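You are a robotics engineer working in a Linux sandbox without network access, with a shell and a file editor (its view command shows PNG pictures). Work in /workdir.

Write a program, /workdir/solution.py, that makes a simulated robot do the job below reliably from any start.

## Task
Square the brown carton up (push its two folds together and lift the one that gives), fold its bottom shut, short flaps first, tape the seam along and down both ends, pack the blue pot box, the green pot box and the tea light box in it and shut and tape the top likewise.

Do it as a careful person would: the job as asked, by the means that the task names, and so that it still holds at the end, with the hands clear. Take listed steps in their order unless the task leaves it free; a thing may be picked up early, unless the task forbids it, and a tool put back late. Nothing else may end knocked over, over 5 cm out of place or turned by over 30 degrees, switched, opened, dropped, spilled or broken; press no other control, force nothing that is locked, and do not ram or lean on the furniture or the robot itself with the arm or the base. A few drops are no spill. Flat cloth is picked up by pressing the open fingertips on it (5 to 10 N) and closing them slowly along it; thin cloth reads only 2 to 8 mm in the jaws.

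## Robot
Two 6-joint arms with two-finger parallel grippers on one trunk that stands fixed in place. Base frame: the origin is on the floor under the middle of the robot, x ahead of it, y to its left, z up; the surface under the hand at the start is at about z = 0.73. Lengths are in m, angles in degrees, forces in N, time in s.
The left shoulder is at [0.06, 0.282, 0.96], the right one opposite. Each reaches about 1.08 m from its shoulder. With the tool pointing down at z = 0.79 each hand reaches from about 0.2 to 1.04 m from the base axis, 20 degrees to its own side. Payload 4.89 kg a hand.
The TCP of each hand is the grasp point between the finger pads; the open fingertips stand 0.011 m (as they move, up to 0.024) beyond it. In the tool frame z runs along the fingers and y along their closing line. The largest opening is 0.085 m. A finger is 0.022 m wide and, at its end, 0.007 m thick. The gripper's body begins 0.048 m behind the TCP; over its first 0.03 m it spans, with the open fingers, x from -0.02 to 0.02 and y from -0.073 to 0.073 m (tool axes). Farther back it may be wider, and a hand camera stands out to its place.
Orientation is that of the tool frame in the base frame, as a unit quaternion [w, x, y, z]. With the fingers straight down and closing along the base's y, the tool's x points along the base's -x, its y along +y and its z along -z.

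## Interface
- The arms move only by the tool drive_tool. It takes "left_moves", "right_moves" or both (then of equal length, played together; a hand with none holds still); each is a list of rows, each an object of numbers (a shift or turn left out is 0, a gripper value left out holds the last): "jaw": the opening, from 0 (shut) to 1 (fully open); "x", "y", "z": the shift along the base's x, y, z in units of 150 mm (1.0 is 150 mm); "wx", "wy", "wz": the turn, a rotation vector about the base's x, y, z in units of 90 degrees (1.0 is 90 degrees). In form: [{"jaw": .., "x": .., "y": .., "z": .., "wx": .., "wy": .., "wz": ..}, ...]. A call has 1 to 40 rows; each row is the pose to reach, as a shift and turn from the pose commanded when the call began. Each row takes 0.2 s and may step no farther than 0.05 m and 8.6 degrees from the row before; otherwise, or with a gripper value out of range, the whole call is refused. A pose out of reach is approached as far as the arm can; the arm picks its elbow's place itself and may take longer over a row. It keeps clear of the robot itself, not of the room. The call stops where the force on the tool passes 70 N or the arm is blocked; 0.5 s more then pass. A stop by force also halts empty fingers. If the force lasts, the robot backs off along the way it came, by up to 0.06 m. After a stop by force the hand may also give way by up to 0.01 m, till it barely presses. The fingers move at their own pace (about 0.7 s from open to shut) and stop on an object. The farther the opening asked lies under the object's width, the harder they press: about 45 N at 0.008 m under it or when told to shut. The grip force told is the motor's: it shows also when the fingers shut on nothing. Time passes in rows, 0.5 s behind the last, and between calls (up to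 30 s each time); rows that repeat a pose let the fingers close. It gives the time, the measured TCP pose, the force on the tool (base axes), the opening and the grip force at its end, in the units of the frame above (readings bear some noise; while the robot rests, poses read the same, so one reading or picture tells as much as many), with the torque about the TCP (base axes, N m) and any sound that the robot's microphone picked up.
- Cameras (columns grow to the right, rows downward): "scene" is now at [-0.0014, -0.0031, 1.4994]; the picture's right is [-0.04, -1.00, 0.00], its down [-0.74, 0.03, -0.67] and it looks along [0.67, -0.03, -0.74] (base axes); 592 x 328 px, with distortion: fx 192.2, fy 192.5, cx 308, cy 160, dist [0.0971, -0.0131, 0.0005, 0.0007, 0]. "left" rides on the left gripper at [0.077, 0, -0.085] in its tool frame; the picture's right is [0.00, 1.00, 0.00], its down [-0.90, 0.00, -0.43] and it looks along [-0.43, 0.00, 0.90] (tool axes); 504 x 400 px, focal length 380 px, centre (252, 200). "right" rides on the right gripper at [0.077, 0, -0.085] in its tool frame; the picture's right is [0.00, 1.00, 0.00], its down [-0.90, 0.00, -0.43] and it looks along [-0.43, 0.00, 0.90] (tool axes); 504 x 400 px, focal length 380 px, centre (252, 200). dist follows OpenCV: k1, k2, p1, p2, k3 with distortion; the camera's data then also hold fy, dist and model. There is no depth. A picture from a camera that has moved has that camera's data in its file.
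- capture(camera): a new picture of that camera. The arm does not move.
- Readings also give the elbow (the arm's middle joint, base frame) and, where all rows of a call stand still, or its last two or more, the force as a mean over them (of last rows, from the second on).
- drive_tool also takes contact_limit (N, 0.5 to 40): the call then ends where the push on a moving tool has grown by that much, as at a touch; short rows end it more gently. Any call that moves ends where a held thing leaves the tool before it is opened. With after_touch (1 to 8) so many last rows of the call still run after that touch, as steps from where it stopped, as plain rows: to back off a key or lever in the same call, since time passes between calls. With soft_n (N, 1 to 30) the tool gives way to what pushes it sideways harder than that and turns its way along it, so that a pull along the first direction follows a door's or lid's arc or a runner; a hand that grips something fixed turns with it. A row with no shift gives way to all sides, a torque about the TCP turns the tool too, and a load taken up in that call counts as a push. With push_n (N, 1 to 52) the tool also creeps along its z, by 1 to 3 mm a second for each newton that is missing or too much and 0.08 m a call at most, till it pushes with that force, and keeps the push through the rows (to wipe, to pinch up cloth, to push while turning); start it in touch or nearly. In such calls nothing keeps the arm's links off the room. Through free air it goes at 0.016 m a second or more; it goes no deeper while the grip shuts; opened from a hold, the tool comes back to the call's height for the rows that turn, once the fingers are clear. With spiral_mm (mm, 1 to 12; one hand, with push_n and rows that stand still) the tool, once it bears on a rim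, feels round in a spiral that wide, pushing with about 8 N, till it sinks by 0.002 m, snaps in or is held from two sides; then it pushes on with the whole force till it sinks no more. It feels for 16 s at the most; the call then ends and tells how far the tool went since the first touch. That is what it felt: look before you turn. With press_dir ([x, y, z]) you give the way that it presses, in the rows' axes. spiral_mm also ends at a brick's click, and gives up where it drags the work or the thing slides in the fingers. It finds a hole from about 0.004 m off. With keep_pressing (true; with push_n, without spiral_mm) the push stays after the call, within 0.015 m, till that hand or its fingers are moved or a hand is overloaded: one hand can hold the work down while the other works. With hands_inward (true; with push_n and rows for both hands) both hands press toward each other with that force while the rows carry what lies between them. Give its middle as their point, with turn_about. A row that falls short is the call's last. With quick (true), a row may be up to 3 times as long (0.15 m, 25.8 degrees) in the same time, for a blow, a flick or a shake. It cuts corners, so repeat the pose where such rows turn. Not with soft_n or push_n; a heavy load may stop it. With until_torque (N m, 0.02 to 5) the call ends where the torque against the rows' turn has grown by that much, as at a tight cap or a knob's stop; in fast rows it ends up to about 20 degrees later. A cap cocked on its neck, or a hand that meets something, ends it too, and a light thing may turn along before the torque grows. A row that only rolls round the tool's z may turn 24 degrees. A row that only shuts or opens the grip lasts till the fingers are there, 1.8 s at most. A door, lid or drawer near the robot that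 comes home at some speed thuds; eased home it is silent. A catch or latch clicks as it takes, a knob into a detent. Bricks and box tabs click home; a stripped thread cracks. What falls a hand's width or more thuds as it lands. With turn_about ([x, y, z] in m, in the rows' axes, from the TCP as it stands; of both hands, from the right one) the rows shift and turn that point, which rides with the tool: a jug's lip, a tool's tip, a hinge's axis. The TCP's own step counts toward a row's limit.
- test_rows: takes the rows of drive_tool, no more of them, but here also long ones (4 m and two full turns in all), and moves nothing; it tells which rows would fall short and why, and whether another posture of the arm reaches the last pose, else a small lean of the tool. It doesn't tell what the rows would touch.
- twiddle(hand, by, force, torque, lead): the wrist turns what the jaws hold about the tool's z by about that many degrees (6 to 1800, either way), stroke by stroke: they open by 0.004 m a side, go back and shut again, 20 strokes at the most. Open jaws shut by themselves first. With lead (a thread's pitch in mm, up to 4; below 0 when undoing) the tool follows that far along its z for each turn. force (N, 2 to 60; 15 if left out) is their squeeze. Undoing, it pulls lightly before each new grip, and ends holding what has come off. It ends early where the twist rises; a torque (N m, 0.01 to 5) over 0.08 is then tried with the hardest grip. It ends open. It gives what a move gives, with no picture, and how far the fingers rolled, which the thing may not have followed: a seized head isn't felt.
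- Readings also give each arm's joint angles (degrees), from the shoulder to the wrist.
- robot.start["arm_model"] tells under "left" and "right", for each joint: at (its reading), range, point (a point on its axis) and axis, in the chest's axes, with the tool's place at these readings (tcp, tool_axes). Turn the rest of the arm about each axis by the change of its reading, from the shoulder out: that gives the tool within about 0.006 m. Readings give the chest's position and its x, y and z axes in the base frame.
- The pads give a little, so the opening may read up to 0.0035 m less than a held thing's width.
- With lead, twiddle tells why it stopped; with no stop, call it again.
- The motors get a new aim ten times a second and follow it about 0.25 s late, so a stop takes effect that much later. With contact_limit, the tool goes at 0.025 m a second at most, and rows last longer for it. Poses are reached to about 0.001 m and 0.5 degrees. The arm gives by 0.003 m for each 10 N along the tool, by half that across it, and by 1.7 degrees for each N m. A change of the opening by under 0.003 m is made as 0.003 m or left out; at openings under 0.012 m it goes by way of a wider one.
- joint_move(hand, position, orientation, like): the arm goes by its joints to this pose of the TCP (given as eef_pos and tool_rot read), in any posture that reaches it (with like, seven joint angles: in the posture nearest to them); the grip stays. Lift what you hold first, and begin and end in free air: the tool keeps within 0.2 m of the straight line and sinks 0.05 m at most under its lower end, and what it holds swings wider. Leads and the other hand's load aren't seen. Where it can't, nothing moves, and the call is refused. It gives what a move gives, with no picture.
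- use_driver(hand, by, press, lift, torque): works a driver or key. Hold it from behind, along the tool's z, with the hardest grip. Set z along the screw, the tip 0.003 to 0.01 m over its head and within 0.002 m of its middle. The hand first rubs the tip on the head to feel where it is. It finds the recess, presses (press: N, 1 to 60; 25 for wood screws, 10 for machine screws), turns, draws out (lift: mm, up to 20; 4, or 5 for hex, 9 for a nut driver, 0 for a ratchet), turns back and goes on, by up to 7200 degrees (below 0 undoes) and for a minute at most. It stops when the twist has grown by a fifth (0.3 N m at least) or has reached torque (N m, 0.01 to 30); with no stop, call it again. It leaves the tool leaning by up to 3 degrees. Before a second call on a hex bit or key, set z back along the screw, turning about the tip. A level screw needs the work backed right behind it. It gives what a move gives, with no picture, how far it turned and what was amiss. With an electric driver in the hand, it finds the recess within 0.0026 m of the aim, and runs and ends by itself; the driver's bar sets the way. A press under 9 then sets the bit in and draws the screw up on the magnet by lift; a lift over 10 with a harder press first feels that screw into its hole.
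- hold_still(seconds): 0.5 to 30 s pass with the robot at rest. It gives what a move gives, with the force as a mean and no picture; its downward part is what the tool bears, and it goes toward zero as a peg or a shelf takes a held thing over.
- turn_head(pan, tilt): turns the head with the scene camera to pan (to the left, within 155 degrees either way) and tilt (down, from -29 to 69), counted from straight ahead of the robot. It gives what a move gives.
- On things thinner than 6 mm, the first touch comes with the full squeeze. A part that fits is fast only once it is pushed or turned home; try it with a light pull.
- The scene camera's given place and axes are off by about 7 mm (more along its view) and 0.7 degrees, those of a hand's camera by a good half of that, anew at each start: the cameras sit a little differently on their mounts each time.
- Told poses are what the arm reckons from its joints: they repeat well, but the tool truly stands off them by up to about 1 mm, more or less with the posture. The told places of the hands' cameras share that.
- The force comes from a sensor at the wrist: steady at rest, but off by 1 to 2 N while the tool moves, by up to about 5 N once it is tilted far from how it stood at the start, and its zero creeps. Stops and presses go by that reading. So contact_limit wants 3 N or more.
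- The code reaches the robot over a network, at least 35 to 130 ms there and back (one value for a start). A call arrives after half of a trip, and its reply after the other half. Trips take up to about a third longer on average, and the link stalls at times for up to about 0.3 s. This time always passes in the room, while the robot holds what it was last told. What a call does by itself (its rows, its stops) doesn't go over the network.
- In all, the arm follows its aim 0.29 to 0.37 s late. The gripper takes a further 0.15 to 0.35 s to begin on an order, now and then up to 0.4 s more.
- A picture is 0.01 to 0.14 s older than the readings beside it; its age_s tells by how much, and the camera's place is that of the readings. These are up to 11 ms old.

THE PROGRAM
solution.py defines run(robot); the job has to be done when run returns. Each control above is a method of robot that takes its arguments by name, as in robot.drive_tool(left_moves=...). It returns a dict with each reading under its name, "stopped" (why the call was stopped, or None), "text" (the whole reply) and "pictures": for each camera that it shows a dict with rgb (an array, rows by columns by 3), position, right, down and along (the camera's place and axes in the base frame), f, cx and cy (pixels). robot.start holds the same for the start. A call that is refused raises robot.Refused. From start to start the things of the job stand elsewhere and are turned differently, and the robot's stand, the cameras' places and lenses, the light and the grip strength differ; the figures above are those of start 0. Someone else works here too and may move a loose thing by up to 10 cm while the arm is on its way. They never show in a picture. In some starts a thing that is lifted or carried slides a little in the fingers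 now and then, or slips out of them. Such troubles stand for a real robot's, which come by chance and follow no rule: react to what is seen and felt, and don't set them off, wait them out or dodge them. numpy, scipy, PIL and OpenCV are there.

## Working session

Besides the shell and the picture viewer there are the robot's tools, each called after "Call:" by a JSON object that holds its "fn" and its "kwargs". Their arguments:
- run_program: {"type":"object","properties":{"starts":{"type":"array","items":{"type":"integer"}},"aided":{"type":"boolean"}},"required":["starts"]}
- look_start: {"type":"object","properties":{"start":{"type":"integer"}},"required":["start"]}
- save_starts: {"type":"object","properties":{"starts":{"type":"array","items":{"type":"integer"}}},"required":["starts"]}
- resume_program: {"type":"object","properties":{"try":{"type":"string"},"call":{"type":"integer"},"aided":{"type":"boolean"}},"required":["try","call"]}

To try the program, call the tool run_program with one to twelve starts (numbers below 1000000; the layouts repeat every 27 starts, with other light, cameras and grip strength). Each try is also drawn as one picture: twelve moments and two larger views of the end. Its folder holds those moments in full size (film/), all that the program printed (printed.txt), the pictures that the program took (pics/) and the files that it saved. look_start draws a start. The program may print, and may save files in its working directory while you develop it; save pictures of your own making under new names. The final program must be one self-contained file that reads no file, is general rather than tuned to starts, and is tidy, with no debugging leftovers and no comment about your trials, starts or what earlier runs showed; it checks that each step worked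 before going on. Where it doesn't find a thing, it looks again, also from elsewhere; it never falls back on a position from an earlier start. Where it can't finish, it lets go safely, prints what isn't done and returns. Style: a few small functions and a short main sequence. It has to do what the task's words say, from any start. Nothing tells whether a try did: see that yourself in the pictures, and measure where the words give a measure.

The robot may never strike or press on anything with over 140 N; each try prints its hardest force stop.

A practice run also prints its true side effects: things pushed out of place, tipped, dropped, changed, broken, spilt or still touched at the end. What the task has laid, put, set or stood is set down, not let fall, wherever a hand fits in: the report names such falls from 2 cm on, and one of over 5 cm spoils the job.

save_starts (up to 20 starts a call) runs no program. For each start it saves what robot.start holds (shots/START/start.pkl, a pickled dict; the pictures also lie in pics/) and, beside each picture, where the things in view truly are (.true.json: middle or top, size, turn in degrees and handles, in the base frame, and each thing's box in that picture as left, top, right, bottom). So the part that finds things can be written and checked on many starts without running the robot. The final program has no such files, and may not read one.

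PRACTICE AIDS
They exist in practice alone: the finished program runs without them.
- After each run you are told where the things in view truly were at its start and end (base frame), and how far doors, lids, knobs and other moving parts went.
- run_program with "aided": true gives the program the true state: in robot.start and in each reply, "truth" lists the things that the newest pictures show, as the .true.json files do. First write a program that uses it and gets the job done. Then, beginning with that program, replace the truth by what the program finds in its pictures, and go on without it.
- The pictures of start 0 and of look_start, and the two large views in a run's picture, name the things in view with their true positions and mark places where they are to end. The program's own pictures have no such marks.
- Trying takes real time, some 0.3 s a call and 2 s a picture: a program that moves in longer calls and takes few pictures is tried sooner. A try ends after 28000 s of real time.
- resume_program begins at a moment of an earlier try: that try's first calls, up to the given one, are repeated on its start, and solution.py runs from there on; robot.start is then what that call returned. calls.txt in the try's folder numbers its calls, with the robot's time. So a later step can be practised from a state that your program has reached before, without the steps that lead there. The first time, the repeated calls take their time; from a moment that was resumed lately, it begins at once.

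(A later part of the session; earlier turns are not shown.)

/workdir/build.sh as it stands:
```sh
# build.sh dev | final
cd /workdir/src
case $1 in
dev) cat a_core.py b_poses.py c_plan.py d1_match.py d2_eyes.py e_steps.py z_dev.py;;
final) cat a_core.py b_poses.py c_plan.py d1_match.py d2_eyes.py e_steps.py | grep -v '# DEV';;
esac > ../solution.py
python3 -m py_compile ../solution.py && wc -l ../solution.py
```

View /workdir/tmp/m1.png

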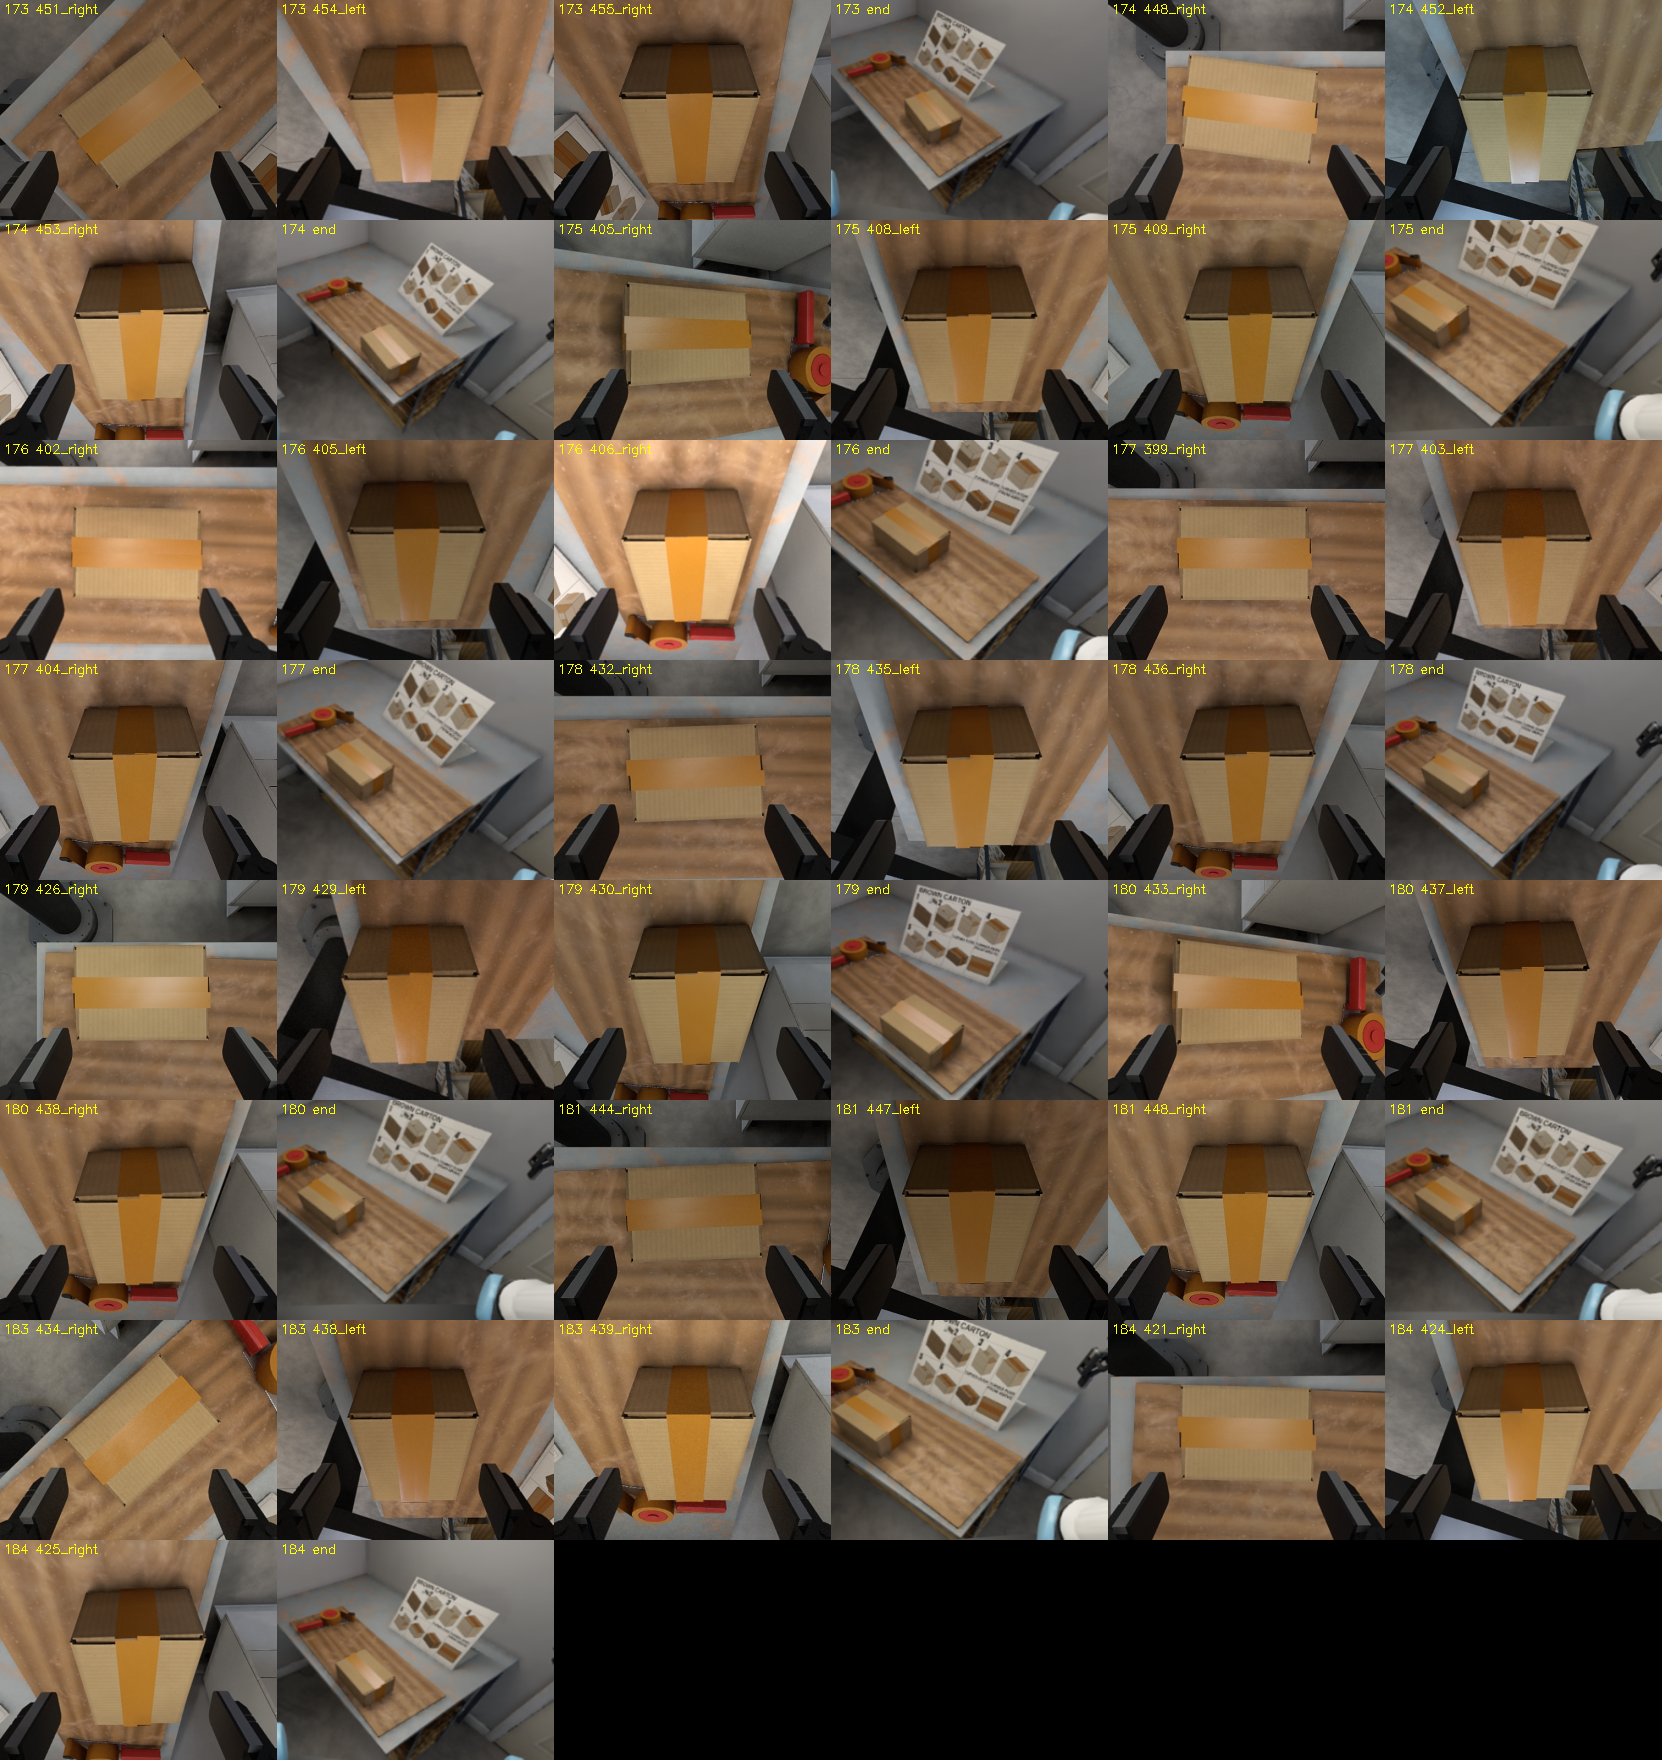

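View /workdir/tmp/m2.png

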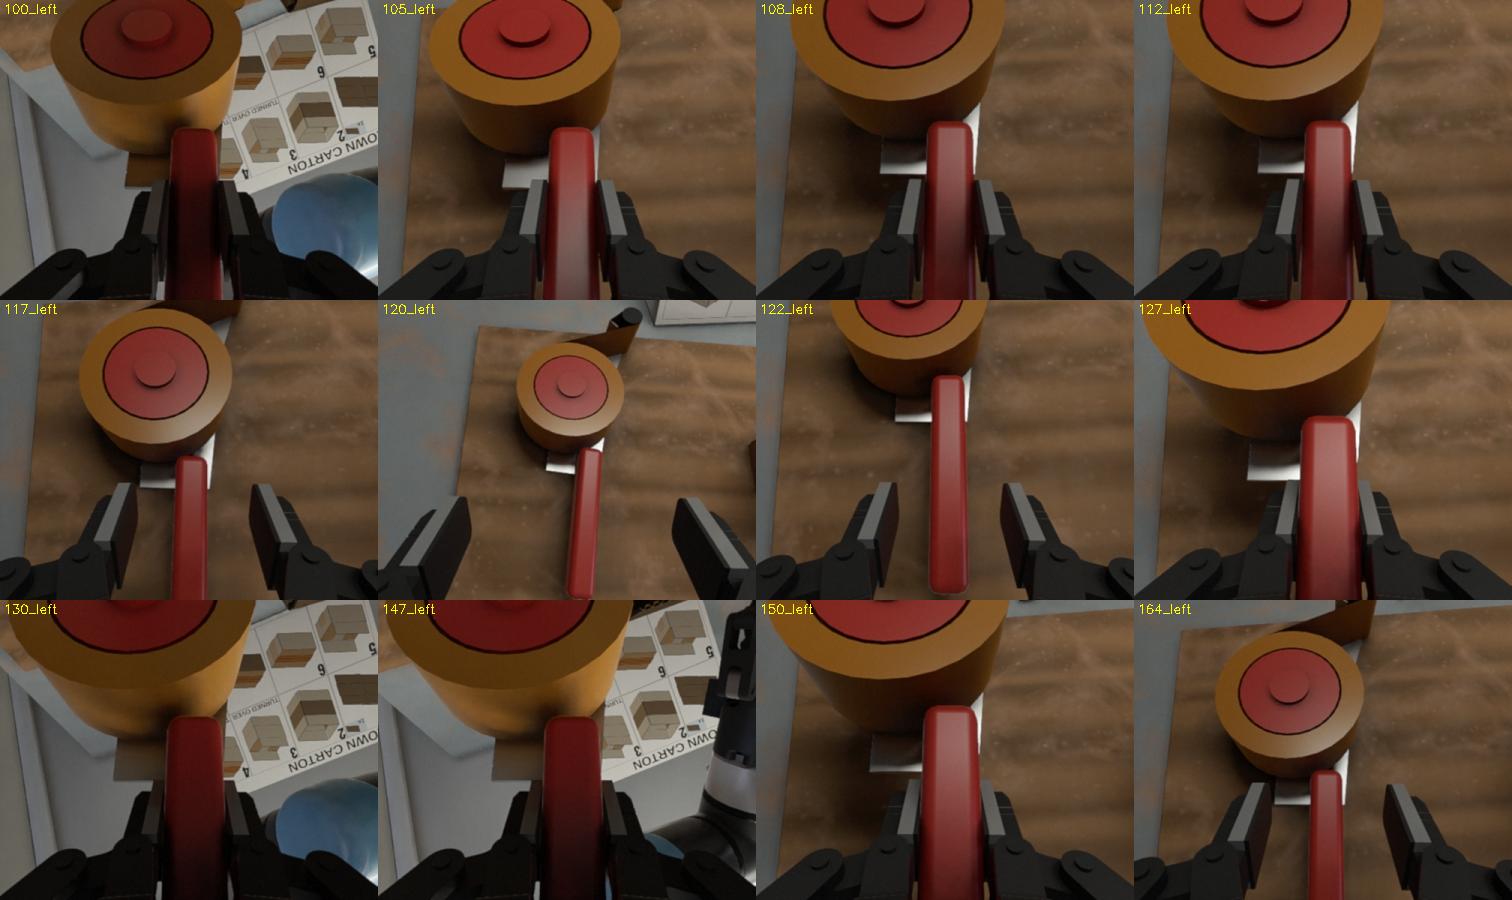

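```bash
cd /workdir; cmp solution.py old/solution_061.py && echo same; ls runs | tail -15; cat runs/061_start182/printed.txt; sed -n 60,135p runs/061_start182/calls.txt | cut -c1-220
```

```text
same
058_start172
059_start171
060_start171
061_start173
061_start174
061_start175
061_start176
061_start177
061_start178
061_start179
061_start180
061_start181
061_start182
061_start183
061_start184
Stopped: nothing was felt where something should be. Not done: tape the seam of the bottom, turn the carton over, spread the long flaps, pack the blue pot box, pack the green pot box, pack the tea light box, fold the short flaps of the top, fold the long flaps of the top, tape the seam of the top, take the hands away.
60 167.2 s drive_tool
61 175.0 s drive_tool
62 176.3 s drive_tool
63 177.6 s drive_tool
64 178.9 s drive_tool
65 180.2 s drive_tool
66 181.5 s drive_tool
67 183.2 s drive_tool
68 185.9 s drive_tool
69 186.0 s capture
70 193.8 s drive_tool
71 196.5 s drive_tool
72 196.6 s capture
73 202.7 s drive_tool
74 205.2 s drive_tool
75 207.2 s drive_tool
76 207.3 s capture
77 217.4 s drive_tool
78 219.2 s drive_tool
79 219.3 s capture
80 223.2 s drive_tool
81 231.4 s drive_tool
82 233.1 s drive_tool
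83 233.2 s capture
84 240.1 s drive_tool
85 241.8 s drive_tool
86 241.9 s capture
87 248.7 s drive_tool
88 250.4 s drive_tool
89 250.5 s capture
90 257.1 s drive_tool
91 258.8 s drive_tool
92 260.1 s drive_tool
93 261.2 s drive_tool
94 261.4 s capture
95 264.3 s drive_tool
96 264.4 s capture
97 269.1 s drive_tool
98 269.2 s capture
99 275.1 s drive_tool
100 277.6 s drive_tool
101 279.5 s drive_tool
102 279.6 s capture
103 290.9 s drive_tool
104 292.4 s drive_tool
105 292.5 s capture
106 296.9 s drive_tool
107 298.2 s drive_tool
108 299.5 s drive_tool
109 300.8 s drive_tool
110 302.1 s drive_tool
111 303.4 s drive_tool
112 304.7 s drive_tool
113 306.0 s drive_tool
114 307.3 s drive_tool
115 308.6 s drive_tool
116 309.9 s drive_tool
117 311.2 s drive_tool
118 314.1 s drive_tool
119 317.0 s drive_tool
120 317.1 s capture
121 327.1 s drive_tool
122 328.8 s drive_tool
123 328.9 s capture
124 335.1 s drive_tool
125 336.4 s drive_tool
126 337.7 s drive_tool
127 339.0 s drive_tool
128 340.3 s drive_tool
129 341.6 s drive_tool
130 342.9 s drive_tool
131 344.2 s drive_tool
132 345.5 s drive_tool
133 348.7 s drive_tool
134 350.0 s drive_tool
135 351.3 s drive_tool
```

```bash
cd /workdir; cat src/e_steps.py
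```

```text
# ---------------------------------------------------------------- the steps

HOLDING_DOWN = np.zeros((0, 4))  # the load of a hand that is busy but carries nothing


class Job:
    def __init__(self, robot):
        self.robot, self.arms = robot, Arms(robot)
        self.eyes = Eyes(robot, self.arms)
        self.bench = None
        self.spot = self.opening = self.yaw = None  # where to work, how to open the carton, how to hold its seam
        self.homes = {}                             # name: where a thing was taken from, until it is put down
        self.rechecked = None                       # the thing that was just found in its place after all
        self.seam_held = None                       # where along the seam the right hand holds the flaps down
        self.clamped = False                        # whether the carton hangs between the two hands

    # ---- getting about and looking

    def stand(self):
        return angles({h: self.arms.measured(h) for h in HANDS})

    def travel(self, station, opening=None):
        """Bring the hands there through free air."""
        for _ in range(3):
            self.arms.aim.update({h: self.arms.measured(h) for h in station})
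            stop = self.arms.swing(route(self.bench, self.stand(), angles(station)), opening)
            if not stop or all(apart(self.arms.aim[h], T) < 0.02 and norm(rotvec(self.arms.aim[h], T)) < 6 for h, T in station.items()):
                return
        raise Trouble(stop)

    def rest(self, hands=HANDS):
        self.travel({h: pose((0.45, 0.45 * SIDE[h], 1.05)) @ pointing(-Z, -X) for h in hands})

    def locate(self, name, guess, reach=FAR):
        """Find a thing from above; where it does not show, look from elsewhere and from farther off."""
        self.bench.note(name, guess)
        for attempt in range(5):
            distance = (0.42 if 'flat' in name else 0.32) + 0.04 * attempt
            view = choose_view(self.bench, self.stand(), guess[:3, 3], distance, 3 * attempt)
            self.travel(view, OPEN)
            found = self.eyes.find(name, guess, view, reach * (1 + attempt / 2), self.bench)
            if found is not None:
                return self.bench.note(name, level(found, found[2, 3]))
        raise Trouble('the %s is not to be seen' % name)

    def confirm(self, name, frame, hands):
        """See from where the hands are that a thing is in its place, and just where. A second look from above counts for more."""
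        seen = self.eyes.find(name, frame, hands, NEAR, self.bench)
        certain, self.rechecked = self.rechecked == name, None
        if seen is not None and apart(level(seen, 0), level(frame, 0)) < 0.018:
            return self.bench.note(name, seen)
        if certain:
            return frame
        raise Astray(name, frame)

    def approach(self, station, opening):
        """Go to station(carton), and make sure of the carton from there."""
        self.travel(station(self.bench.carton), opening)
        return self.confirm(self.bench.shape, self.bench.carton, HANDS)

    def persist(self, step, *args):
        """Do a step; if a thing goes astray, find it and begin the step anew."""
        for _ in range(5):
            try:
                return step(*args)
            except Astray as lost:
                self.bench.loads = {h: balls for h, balls in self.bench.loads.items() if not len(balls)}
                if apart(self.locate(lost.name, lost.near), lost.near) < 0.006:
                    self.rechecked = lost.name
        return step(*args)

    def survey(self):
        """Find the board with the head, then the things on it with the hands."""
        self.bench = self.eyes.glance()
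        for pan, tilt in ((15, 45), (-20, 45), (40, 50), (0, 35)):
            if self.bench is None:
                self.robot.turn_head(pan=pan, tilt=tilt)
                self.bench = self.eyes.glance()
        if self.bench is None:
            raise Trouble('the board is not to be seen')
        for x, y, distance in ((0.2, -0.04, 0.55), (0.3, 0.03, 0.45), (0.1, 0.03, 0.45), (0.25, -0.1, 0.5)):
            for hand in HANDS:
                point = apply(self.bench.board, (x * SIDE[hand], y, 0))
                self.travel(choose_view(self.bench, self.stand(), point, distance, among=[hand]), OPEN)
            missing = self.eyes.survey(self.bench)
            if not missing:
                return
        raise Trouble('not to be seen: ' + ', '.join(missing))

    # ---- taking and putting down

    def pinch(self, name, hand):
        """Close on the gun's handle with all force, or lightly on a box, which may lie on its side; tells whether it is held."""
        for width, squeeze in [(0.022, 0.022)] if name == GUN else [(width, 0.004) for width in BOXES[name][1:]]:
            self.arms.set_fingers(hand, width - squeeze)
            if self.arms.gripping(hand):
                return abs(self.arms.width(hand) - width) < 0.007
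        return False

    def take(self, name, hand, frame, grip, lift=LIFT):
        arms, bench, opening = self.arms, self.bench, 0.046 if name == GUN else BOXES[name][1] + 0.024

        def station(frame, back):
            return {hand: frame @ grip @ shift(z=-back)}
        self.travel(station(frame, lift), opening)
        seen = self.confirm(name, frame, [hand])
        askew = seen[2, 2] < cosd(8) and least_room(bench, [station(seen, 0), station(seen, lift)]) > 0.005
        frame = seen if askew else level(seen, seen[2, 3])
        if arms.slide([station(frame, lift - 0.015), station(frame, 0)], limit=8) or not self.pinch(name, hand):
            arms.set_fingers(hand, opening)
            arms.glide([station(frame, lift)])
            raise Astray(name, frame)
        del bench.lying[name]
        self.homes.setdefault(name, level(frame, frame[2, 3]))
        arms.held[hand] = name, grip
        arms.glide([raised(station(frame, 0), lift) if name == GUN else station(frame, lift)])
        self.grip(hand)

    def grip(self, hand):
        """See how the thing sits in the fingers. A gun that does not show has slid out of the picture."""
        name, grip = self.arms.held[hand]
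        seen = self.eyes.held(name, hand, grip)
        grip = seen if seen is not None else shift(-0.08) @ GUN_GRIP if name == GUN else grip
        self.arms.held[hand], self.bench.loads[hand] = (name, grip), load_balls(name, grip)
        return grip

    def put_down(self, hand, place, over=LIFT):
        """The hand makes up for how the thing has slid, as far as the arm has room for that."""
        arms, (name, grip) = self.arms, self.arms.held[hand]

        def station(z):
            return {hand: shift(z=z) @ place @ (GUN_GRIP if slid_far(name, grip) else grip)}
        self.travel(station(over))
        for last_try in (False, False, True):
            grip = self.grip(hand)
            if not arms.slide([station(over), station(0.016)], limit=6):
                z = arms.feel(station, [0.016, *np.arange(0.008, -0.02, -0.002)], {hand: Z}, 4 if name == GUN else 2.5)
                break
            z = arms.aim[hand][2, 3] - station(0)[hand][2, 3]
            if last_try and (name == GUN or z < 0.03):
                break
            arms.glide([station(over)])
        else:
            raise Trouble('something is in the place of the %s' % name)
        del arms.held[hand], self.bench.loads[hand]
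        self.bench.note(name, place)
        arms.glide([station(z)] * 5, arms.width(hand) + (0.028 if name == GUN else 0.008))
        arms.glide([station(z + 0.03)], step=0.01)
        arms.glide([station(max(over, z + 0.05))], step=0.025)
        if self.eyes.find(name, place, [hand], NEAR, self.bench) is None and apart(self.locate(name, place), place) > NEAR:
            raise Astray(name, place)
        del self.homes[name]

    def carry(self, name, places, leans=(0, 25, -25, 50, -50), lift=LIFT, over=LIFT):
        (hand, grip, box, place), _ = choose_grip(self.bench, name, places, leans, lift, over)
        self.rest([h for h in HANDS if h != hand])
        self.take(name, hand, box, grip, lift)
        self.put_down(hand, place, over)

    # ---- squaring up

    def flat(self):
        return facing(self.bench.carton, self.bench.board[:3, 0])

    def drag(self, flat, place):
        """Slide the flat carton along under the fingertips."""
        def station(frame, z, hand, yaw):
            return {hand: frame @ shift(z=0.022 + z) @ turn(Z, yaw) @ pointing(-Z, X)}
        way, _ = best(list(itertools.product(HANDS, range(0, 360, 90))),
                      lambda way: least_room(self.bench, [station(T, z, *way) for T in (flat, place) for z in (0, 0.06)]))
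        self.travel(station(flat, 0.06, *way), OPEN)
        z = self.arms.feel(lambda z: station(flat, z, *way), np.arange(0.012, -0.015, -0.003), {way[0]: Z}, 10)
        self.arms.glide([station(place, z, *way), station(place, 0.06, *way)], step=0.01)
        self.locate('flat carton', place @ inv(flat) @ self.bench.carton)

    def make_room(self):
        """Choose where to open the carton and where to work on it, and clear both places."""
        bench = self.bench
        gives = np.sign(self.locate('flat carton', bench.carton)[:3, 0] @ bench.board[:3, 0])
        place, self.opening = choose_opening(bench, self.flat(), gives)
        self.spot = choose_spot(bench, self.opening)
        areas = opening_area(self.flat()) + opening_area(place)
        for name in in_the_way(bench, areas, self.spot):
            self.persist(self.carry, name, free_places(bench, name, areas, self.spot))
        if apart(place, self.flat()) > 0:
            self.drag(self.flat(), place)

    def reach_folds(self):
        """Set the fingertips on the board, beside the two folds."""
        arms, hands, lying = self.arms, self.opening.hands, self.opening.lying
        self.approach(lambda _: hands(lying(self.flat(), 0, 0.07), 0, -0.012), 0)
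        beside = hands(lying(self.flat(), 0), 0, -0.012)
        arms.glide([raised(beside, 0.045)])
        if arms.slide([beside], limit=8):
            arms.glide([raised(beside, 0.07)])
            raise Astray('flat carton', self.bench.carton)
        arms.glide([raised(beside, -0.0055)] * 3)
        self.opening.lower = {h: beside[h][2, 3] - arms.measured(h)[2, 3] - 0.0004 for h in HANDS}

    def open_wide(self):
        """Push the folds together and lift the one that gives, as far as they go; gives the squeeze that holds the carton."""
        arms, flat = self.arms, self.flat()
        outward = {h: s * flat[:3, 0] for h, s in SIDE.items()}

        def station(angle, squeeze):
            return self.opening.hands(self.opening.lying(flat, angle, np.interp(angle, [20, 35, 70, 90], [0, -0.002, -0.003, 0])), angle, squeeze)
        for newtons in (32, 45):
            firm = arms.feel(lambda d: station(0, d), [-0.012, *np.arange(-0.002, 0.026, 0.003)], outward, newtons)
            arms.glide([station(a, np.interp(a, [12, 32], [firm, 0.003])) for a in range(2, 33, 2)])
            if np.mean([arms.force(h) @ outward[h] for h in HANDS]) < 16:
                arms.glide([station(a, np.interp(a, [32, 60], [0.003, 0])) for a in np.arange(35, 131, 2.5)], step=0.03)
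                return arms.feel(lambda d: station(FOLD_STOP, d), np.arange(-0.002, 0.024, 0.002), outward, 13)
            arms.glide([station(a, 0.003) for a in range(28, -1, -4)])
        raise Trouble('the fold does not give')

    def square_up(self):
        """Open the carton well past square, as it springs back, and stand it on end."""
        self.make_room()
        self.reach_folds()
        arms, hands, standing, firm = self.arms, self.opening.hands, self.opening.standing, self.open_wide()
        self.clamped, wide = True, self.opening.lying(self.flat(), FOLD_STOP, 0.062)
        arms.glide([hands(between(wide, standing(self.spot, 0.14), t), FOLD_STOP, firm) for t in np.linspace(0, 1, 16)], step=0.025)
        [self.robot.capture(camera=h) for h in (*HANDS, 'scene')]  # DEV
        up = arms.feel(lambda z: hands(standing(self.spot, z), FOLD_STOP, firm), np.arange(0.015, -0.02, -0.003), dict.fromkeys(HANDS, Z), 1.5)
        self.clamped, down = False, standing(self.spot, up)
        arms.glide([hands(down, a) for a in range(FOLD_STOP, 45, -5)] + [hands(down, 50, -0.01)])
        self.locate('open carton', self.spot @ shift(z=UPENDED))

    # ---- flaps

    def fold_short_flaps(self):
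        """Bend both in as far as they go, so that they stay shut when they spring back."""
        arms = self.arms
        carton = self.approach(over_the_ends, 0)
        arms.glide([on_short_flaps(carton, 0, 0.025)] + [on_short_flaps(carton, a) for a in range(0, 162, 7)], limit=20)
        end = arms.feel(lambda a: on_short_flaps(carton, a), np.arange(165, 198, 4), {h: -s * carton[:3, 0] for h, s in SIDE.items()}, 3)
        arms.glide([on_short_flaps(carton, a) for a in np.linspace(end, 70, 10)] + [raised(on_short_flaps(carton, 70), 0.08)], step=0.025)
        self.bench.note(self.bench.shape.replace('open', 'half-shut'), carton)

    def press_seam(self, along, newtons):
        carton = self.bench.carton
        self.arms.feel(lambda gap: on_seam(carton, along, self.yaw, gap), [0.006, *np.arange(-0.002, -0.025, -0.003)], {'right': Z}, newtons)
        self.bench.loads['right'], self.seam_held = HOLDING_DOWN, along

    def let_go_of_seam(self):
        if self.seam_held is not None:
            off = raised(on_seam(self.bench.carton, self.seam_held, self.yaw), 0.045)
            del self.bench.loads['right']
            self.seam_held = None
            self.arms.glide([off, {'right': pose(-0.11 * self.bench.carton[:3, 1] + 0.03 * Z) @ off['right']}], step=0.025)

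    def hold_seam(self, along):
        if self.seam_held != along:
            self.let_go_of_seam()
            self.travel(raised(on_seam(self.bench.carton, along, self.yaw), 0.04))
            self.press_seam(along, 14)

    def fold_long_flaps(self):
        """Fold both; the left hand keeps one down while the right hand turns, and then holds both."""
        arms, first = self.arms, -50 if 'spread' in self.bench.shape else 0
        carton = self.approach(lambda c: on_long_flaps(c, first, 0.035), 0)
        self.yaw, _ = holding_yaw(self.bench, carton)
        arms.glide([on_long_flaps(carton, a) for a in range(first, 91, 10)], limit=20)
        self.bench.note('half-shut carton', carton)
        arms.feel(lambda down: only('left', on_long_flaps(carton, 90, down=down)), np.arange(0, 0.025, 0.003), {'left': Z}, 4)
        arms.glide([only('right', on_long_flaps(carton, a, out)) for a, out in ((70, 0), (50, 0), (30, 0), (10, 0.035))], step=0.025)
        self.travel(on_second_flap(carton, -20, self.yaw, 0.035), OPEN)
        arms.glide([on_second_flap(carton, a, self.yaw) for a in range(10, 81, 10)]
                   + [on_second_flap(carton, 90, self.yaw, 0.004, 0.05), on_seam(carton, 0.05, self.yaw, 0.006)], limit=20)
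        self.press_seam(0.05, 11)
        arms.glide([only('left', raised(on_long_flaps(carton, a, out), z)) for a, out, z in ((90, 0, 0.02), (60, 0.04, 0.03))], step=0.025)
        self.locate('shut carton', carton, NEAR)

    def spread_long_flaps(self):
        """Bend the long flaps outward, out of the way of the hand that packs."""
        carton = self.approach(lambda c: raised(in_long_flaps(c, 0, 0.016), 0.05), 0)
        self.arms.glide([in_long_flaps(carton, 0, 0.016)] + [in_long_flaps(carton, a) for a in range(-10, -101, -10)], limit=15)
        self.arms.glide([in_long_flaps(carton, a) for a in range(-90, -19, 10)] + [raised(in_long_flaps(carton, -20), 0.06)], step=0.025)
        self.bench.note('open carton spread', carton)

    # ---- tape

    def roller_at(self, along, up, pitch):
        return rolling(self.bench.carton, along, up, pitch, self.arms.held['left'][1])

    def roll(self, *places):
        self.arms.glide([self.roller_at(*place) for place in (*places, places[-1])], step=0.008, deg=4)

    def roll_on_top(self, up, *places):
        """Roll along the seam, aiming a little under where the roller finds it."""
        for along, pitch in places:
            self.roll((along, up, pitch))
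            gun = inv(self.bench.carton) @ self.arms.measured('left') @ inv(self.arms.held['left'][1])
            up = apply(gun, ROLLER)[2] - np.interp(pitch, [70, 120], [0.0055, 0.0035])
        return up

    def check_gun(self):
        """If it has slid far in the fingers, lay it down to take it anew."""
        if slid_far(*self.arms.held['left']):
            self.arms.glide([raised(only('left', self.arms.aim), 0.03)])
            self.put_down('left', self.homes[GUN])
            raise Astray(GUN, self.bench.lying[GUN])

    def start_tape(self):
        """Roll up the right end and onto the seam; gives the roller's height there."""
        arms = self.arms
        for _ in range(3):
            self.travel(self.roller_at(-0.15, -0.03, 70))
            self.grip('left')
            self.check_gun()
            arms.sounds.clear()
            near = arms.feel(lambda s: self.roller_at(s, -DOWN_THE_END, 70), [-0.135, *np.arange(-0.122, -0.09, 0.003)],
                             {'left': -self.bench.carton[:3, 0]}, 6)
            self.roll((near, 0.019, 70))
            up = arms.feel(lambda up: self.roller_at(near + 0.008, up, 70), np.arange(0.019, -0.004, -0.002), {'left': Z}, 6)
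            up = self.roll_on_top(up, (-0.07, 70), (-0.04, 70))
            if 'rip' in arms.sounds:
                return up
            self.roll((-0.04, 0.05, 70))
        raise Trouble('no tape comes off the roll')

    def end_tape(self, up):
        """Roll over the edge and down the left end, and tilt the blade onto the tape."""
        self.roll((0.095, up + 0.001, 125), (0.105, up + 0.001, 130), (0.115, up - 0.002, 135), (0.122, up - 0.008, 140))
        far = self.arms.feel(lambda s: self.roller_at(s, up - 0.018, 145), np.arange(0.124, 0.095, -0.002),
                             {'left': self.bench.carton[:3, 0]}, 5.5)
        self.roll((far, -DOWN_THE_END, 145))
        for pitch in range(141, 104, -4):
            self.roll((far, -DOWN_THE_END, pitch))
            if self.arms.sounds[-1] == 'snap':
                self.bench.shape = 'taped carton'
                return self.roll((far + 0.04, -DOWN_THE_END, pitch), (far + 0.05, 0, pitch))
        raise Trouble('the blade does not cut the tape')

    def draw_gun(self, here, home):
        """Draw the gun back along the board by its handle, with the hand as steep as there is room for."""
        arms, way = self.arms, [between(here, home, t) for t in np.linspace(0, 1, 6)]
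        grip, _ = best([gun_grip(lean) @ turn(Z, roll) for roll in (0, 180) for lean in (20, 5, -10)],
                       lambda grip: gun_room(self.bench, self.stand(), grip, way))
        self.travel({'left': here @ grip @ shift(z=-LIFT)}, 0.046)
        if not arms.slide([{'left': here @ grip}], limit=8):
            arms.set_fingers('left', 0)
            arms.slide([{'left': shift(z=0.012) @ T @ grip} for T in way] + [{'left': home @ grip}], limit=15)
            arms.set_fingers('left', 0.05)
        self.bench.note(GUN, level(arms.aim['left'] @ inv(grip), BOARD_TOP))
        arms.glide([{'left': arms.aim['left'] @ shift(z=-LIFT)}])
        self.locate(GUN, self.bench.lying[GUN])

    def take_gun(self):
        """If it has slipped out before, it may lie where there is no room for the usual grip."""
        for _ in range(3):
            if GUN in self.homes and gun_room(self.bench, self.stand(), GUN_GRIP, [self.bench.lying[GUN]]) < 0.005:
                self.draw_gun(self.bench.lying[GUN], self.homes[GUN])
        self.take(GUN, 'left', self.bench.lying[GUN], GUN_GRIP)
        self.check_gun()

    def tape(self):
        """The right hand holds the seam shut ahead of the roller, and then behind it."""
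        bench = self.bench
        self.take_gun()
        if bench.shape != 'taped carton':
            self.hold_seam(0.05)
            up = self.start_tape()
            self.let_go_of_seam()
            up = self.roll_on_top(up, (-0.01, 73), (0.02, 82), (0.045, 93), (0.065, 106), (0.085, 120))
            self.hold_seam(-0.045)
            self.end_tape(up)
        self.let_go_of_seam()
        self.put_down('left', self.homes[GUN])
        carton = bench.note('shut carton', self.locate('taped carton', bench.carton))
        self.travel(over_the_ends(carton), OPEN)
        if not all(self.eyes.taped_end(carton, hand) for hand in HANDS):
            raise Trouble('the tape does not go down both ends')

    # ---- turning over, packing, leaving

    def tip(self, spot, tilt, was, start, end):
        """Take the carton by its ends, at its middle, and tip it by a quarter turn."""
        arms, outward = self.arms, {h: s * spot[:3, 0] for h, s in SIDE.items()}
        arms.glide([on_ends(spot @ shift(z=start), t, -0.03) for t in np.linspace(was, tilt, 12)], step=0.03)
        firm = arms.feel(lambda d: on_ends(spot @ shift(z=start), tilt, d), [-0.012, *np.arange(-0.002, 0.014, 0.002)], outward, 14)
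        self.clamped = True
        arms.glide([on_ends(spot @ shift(z=0.125), tilt + t, firm) for t in np.linspace(0, 90, 14)], step=0.02)
        z = arms.feel(lambda z: on_ends(spot @ shift(z=z), tilt + 90, firm), end + np.arange(0.012, -0.015, -0.003),
                      dict.fromkeys(HANDS, Z), 2)
        self.clamped = False
        arms.glide([on_ends(spot @ shift(z=z), tilt + 90, -0.03)])

    def turn_over(self):
        standing, lying = UPENDED / 2, (WIDTH + 2 * CARD) / 2
        tilt, _ = tipping_tilt(self.bench, level(self.bench.carton, BOARD_TOP))
        spot = level(self.approach(lambda c: on_ends(c @ shift(z=-standing), tilt + 45, -0.04), 0.043), BOARD_TOP)
        self.tip(spot, tilt, tilt + 45, standing, lying)
        self.tip(spot, tilt, tilt + 90, lying, standing)
        self.arms.glide([on_ends(spot @ shift(z=standing), tilt + t, -0.04) for t in (90, 75, 60, 45)], step=0.03)
        self.locate('open carton', spot @ shift(z=UPRIGHT))

    def pack(self, name):
        """A box that the upright hand cannot get at is first moved to a free place, unless it has fallen into the carton."""
        bench = self.bench
        carton = self.locate(bench.shape, bench.carton)
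        slots, inside = box_slots(carton, name), gap_between(bench.lying[name], (0, 0), carton, (LENGTH, WIDTH)) < 0
        over = carton[2, 3] + FLAP + 0.02 - slots[0][2, 3]
        straight_in = name, slots, [0], over if inside else LIFT, over
        if choose_grip(bench, *straight_in)[1] < 0.006:
            if inside:
                return
            self.carry(name, free_places(bench, name, [], carton))
        self.carry(*straight_in)

    def let_go(self):
        """Set down whatever is held, and take the hands away."""
        arms = self.arms
        if self.clamped:
            arms.slide([raised(arms.aim, -0.2)], limit=5)
        for hand in HANDS:
            arms.slide([{hand: shift(z=0.03) @ arms.aim[hand] @ shift(z=-0.03)}], limit=20)
        for hand, (name, _) in list(arms.held.items()):
            self.grip(hand)
            self.put_down(hand, self.homes[name])
        self.rest()


def run(robot):
    job = Job(robot)
    shut = [('fold the short flaps', job.fold_short_flaps), ('fold the long flaps', job.fold_long_flaps), ('tape the seam', job.tape)]
    steps = [('find the things', job.survey), ('square the carton up', job.square_up),
             *((what + ' of the bottom', step) for what, step in shut),
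             ('turn the carton over', job.turn_over), ('spread the long flaps', job.spread_long_flaps),
             *(('pack the ' + name, job.pack, name) for name in BOXES),
             *((what + ' of the top', step) for what, step in shut), ('take the hands away', job.rest)]
    try:
        while steps:
            job.persist(*steps[0][1:])
            steps.pop(0)
    except (Trouble, robot.Refused) as trouble:
        print('Stopped: %s. Not done: %s.' % (trouble, ', '.join(step[0] for step in steps)))
        with contextlib.suppress(Trouble, robot.Refused):
            if job.bench:
                job.let_go()
```

```bash
cd /workdir; ls runs/061_start182 runs/061_start182/pics | head -120; cat tmp/pics.py; cat tmp/replay.py; cat tmp/t22.py; cat tmp/x_171.sh
```

```text
runs/061_start182:
calls.txt
film
film.png
pics
printed.txt
solution.py

runs/061_start182/pics:
000_left.json
000_left.png
000_right.json
000_right.png
000_scene.json
000_scene.png
001_scene.json
001_scene.png
005_left.json
005_left.png
006_right.json
006_right.png
009_left.json
009_left.png
013_left.json
013_left.png
014_right.json
014_right.png
050_left.json
050_left.png
053_left.json
053_left.png
054_right.json
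054_right.png
065_left.json
065_left.png
066_right.json
066_right.png
087_left.json
087_left.png
091_left.json
091_left.png
096_left.json
096_left.png
100_left.json
100_left.png
105_left.json
105_left.png
108_left.json
108_left.png
112_left.json
112_left.png
117_left.json
117_left.png
120_left.json
120_left.png
122_left.json
122_left.png
127_left.json
127_left.png
130_left.json
130_left.png
147_left.json
147_left.png
150_left.json
150_left.png
164_left.json
164_left.png
# pics.py RUN cols scale name...   -> tmp/m.png
import sys,cv2,glob,os
sys.path.insert(0,'/workdir/tmp')
from data import montage
run,cols,scale=sys.argv[1],int(sys.argv[2]),float(sys.argv[3])
al=sorted(glob.glob('/workdir/runs/%s/pics/*.png'%run))
sel=sys.argv[4]
a,b=[int(x) if x else None for x in sel.split(':')]
fs=al[a:b]
montage([cv2.imread(f)[...,::-1] for f in fs],cols,scale,labels=[os.path.basename(f)[:-4] for f in fs])
# offline Eyes on the pictures that an (unaided) run saved
import sys,glob,json,os,time
exec(''.join(open('/workdir/src/%s.py'%n).read() for n in ('a_core','b_poses','c_plan','d1_match','d2_eyes')))
np.set_printoptions(precision=3,suppress=True,linewidth=200)
sys.path.insert(0,'/workdir/tmp')
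from data import montage
def pic(run,name):
    d='/workdir/runs/%s/pics/'%run
    p=json.load(open(d+name+'.json')); p['rgb']=cv2.imread(d+name+'.png')[...,::-1].copy(); return p
def tool_from(p):
    R=np.array([p[a] for a in ('right','down','along')]).T
    u,_,vt=np.linalg.svd(R)
    return pose(p['position'],u@vt)@inv(PICTURE)
class FakeArms:
    def __init__(s): s.T={}; s.w={h:OPEN for h in HANDS}
    def measured(s,h): return s.T[h]
    def width(s,h): return s.w[h]
class FakeRobot:
    def __init__(s,run):
        s.run=run; s.start={'pictures':{c:pic(run,'000_'+c) for c in (*HANDS,'scene')}}; s.now=dict(s.start['pictures'])
    def capture(s,camera): return {'pictures':s.now}
class Replay:
    def __init__(s,run):
        s.run=run; s.robot=FakeRobot(run); s.arms=FakeArms(); s.eyes=Eyes(s.robot,s.arms)
        for h in HANDS: s.arms.T[h]=tool_from(s.robot.now[h])
        s.names=[os.path.basename(f)[:-4] for f in sorted(glob.glob('/workdir/runs/%s/pics/*.png'%run))]
    def at(s,*names):
        for n in names:
            c=n.split('_')[1]; s.robot.now[c]=pic(s.run,n)
            if c in HANDS: s.arms.T[c]=tool_from(s.robot.now[c])
    def calibrate(s):
        for h in HANDS:
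            n=[n for n in s.names if n.endswith(h)][1]; s.eyes.calibrate(h,[s.robot.start['pictures'][h],pic(s.run,n)])
def draw(view,outlines,img,col=(255,0,255)):
    img=img.copy()
    for (frame,_,_),(pts,_) in zip(outlines,view.marks(outlines)):
        for u,v in view.pixels(apply(inv(view.camera)@frame,pts)): cv2.circle(img,(int(np.clip(u,-9,9999)),int(np.clip(v,-9,9999))),1,col,-1)
    return img
exec(open('/workdir/tmp/replay.py').read())
import pickle,base64
if sys.argv[1]=='169':
    R=Replay('058_start169'); R.at('001_scene'); b=R.eyes.glance()
    R.at('005_left','006_right'); print(R.eyes.survey(b)); print(b.carton[:3,3],azimuth(b.carton[:3,0]),SUPPORT['flat carton'].support(),R.eyes.blueness)
    R.at('070_left'); R.arms.T['right']=pose((0.45,-0.45,1.05))@pointing(-Z,-X); t=time.time()
    for reach in (0.11,0.165):
        f=R.eyes.find('flat carton',pose((0.498,0.041,0.742))@turn(Z,-154),['left'],reach,b); print(reach,f is not None and (f[:3,3],azimuth(f[:3,0])),time.time()-t)
else:
    R=Replay('058_start171'); R.at('001_scene'); b=R.eyes.glance()
    R.at('005_left','006_right'); print(R.eyes.survey(b),R.eyes.blueness); 
    R.at('343_right'); R.arms.T['right']=pose((0.45,-0.45,1.05))@pointing(-Z,-X)
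    R.at('364_left'); R.arms.w['left']=0.046; home=R.eyes.find(GUN,b.lying[GUN],['left'],NEAR,b); print('home',home[:3,3],azimuth(home[:3,0]))
    R.at('361_left'); R.arms.w['left']=OPEN; cam=R.arms.T['left']@CAMERA; p=cam[:3,3]+0.32*cam[:3,2]; print(p)
    c=sighted([R.eyes.view('left')],'shut carton',pose((*p[:2],BOARD_TOP+UPRIGHT))@turn(Z,40),0.03,25); print('carton',c[:3,3],azimuth(c[:3,0]),SUPPORT['shut carton'].support())
    R.arms.w['left']=0.021
    for n in ('369_left','372_left','390_left'):
        R.at(n); g=R.eyes.held(GUN,'left',GUN_GRIP); print(n,g is not None,SUPPORT[GUN].values,SUPPORT[GUN].support())
    b.lying={}; b.note('shut carton',c); b.loads={'right':np.zeros((0,4)),'left':load_balls(GUN,GUN_GRIP)}
    state=dict(bench=vars(b),opening=None,yaw=holding_yaw(b,c)[0],homes={GUN:level(home,BOARD_TOP)},seam_held=0.05); print(state['yaw'])
    open('/workdir/tmp/s171.b64','wb').write(base64.b64encode(pickle.dumps((state,R.eyes.mounts,{'left':(GUN,GUN_GRIP)}))))
cd /workdir; bash build.sh dev && cat >> solution.py <<EOF


import base64
FIRST = 327
def plain_run(robot):
    job = restored(robot, base64.b64decode('$(cat tmp/s171.b64)'))
    plain = Job.take_gun
    def once(job):
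        Job.take_gun = plain
    Job.take_gun = once
    job.persist(job.tape)
    job.rest()
    inspect_ends(job)
EOF
python3 -m py_compile solution.py
```

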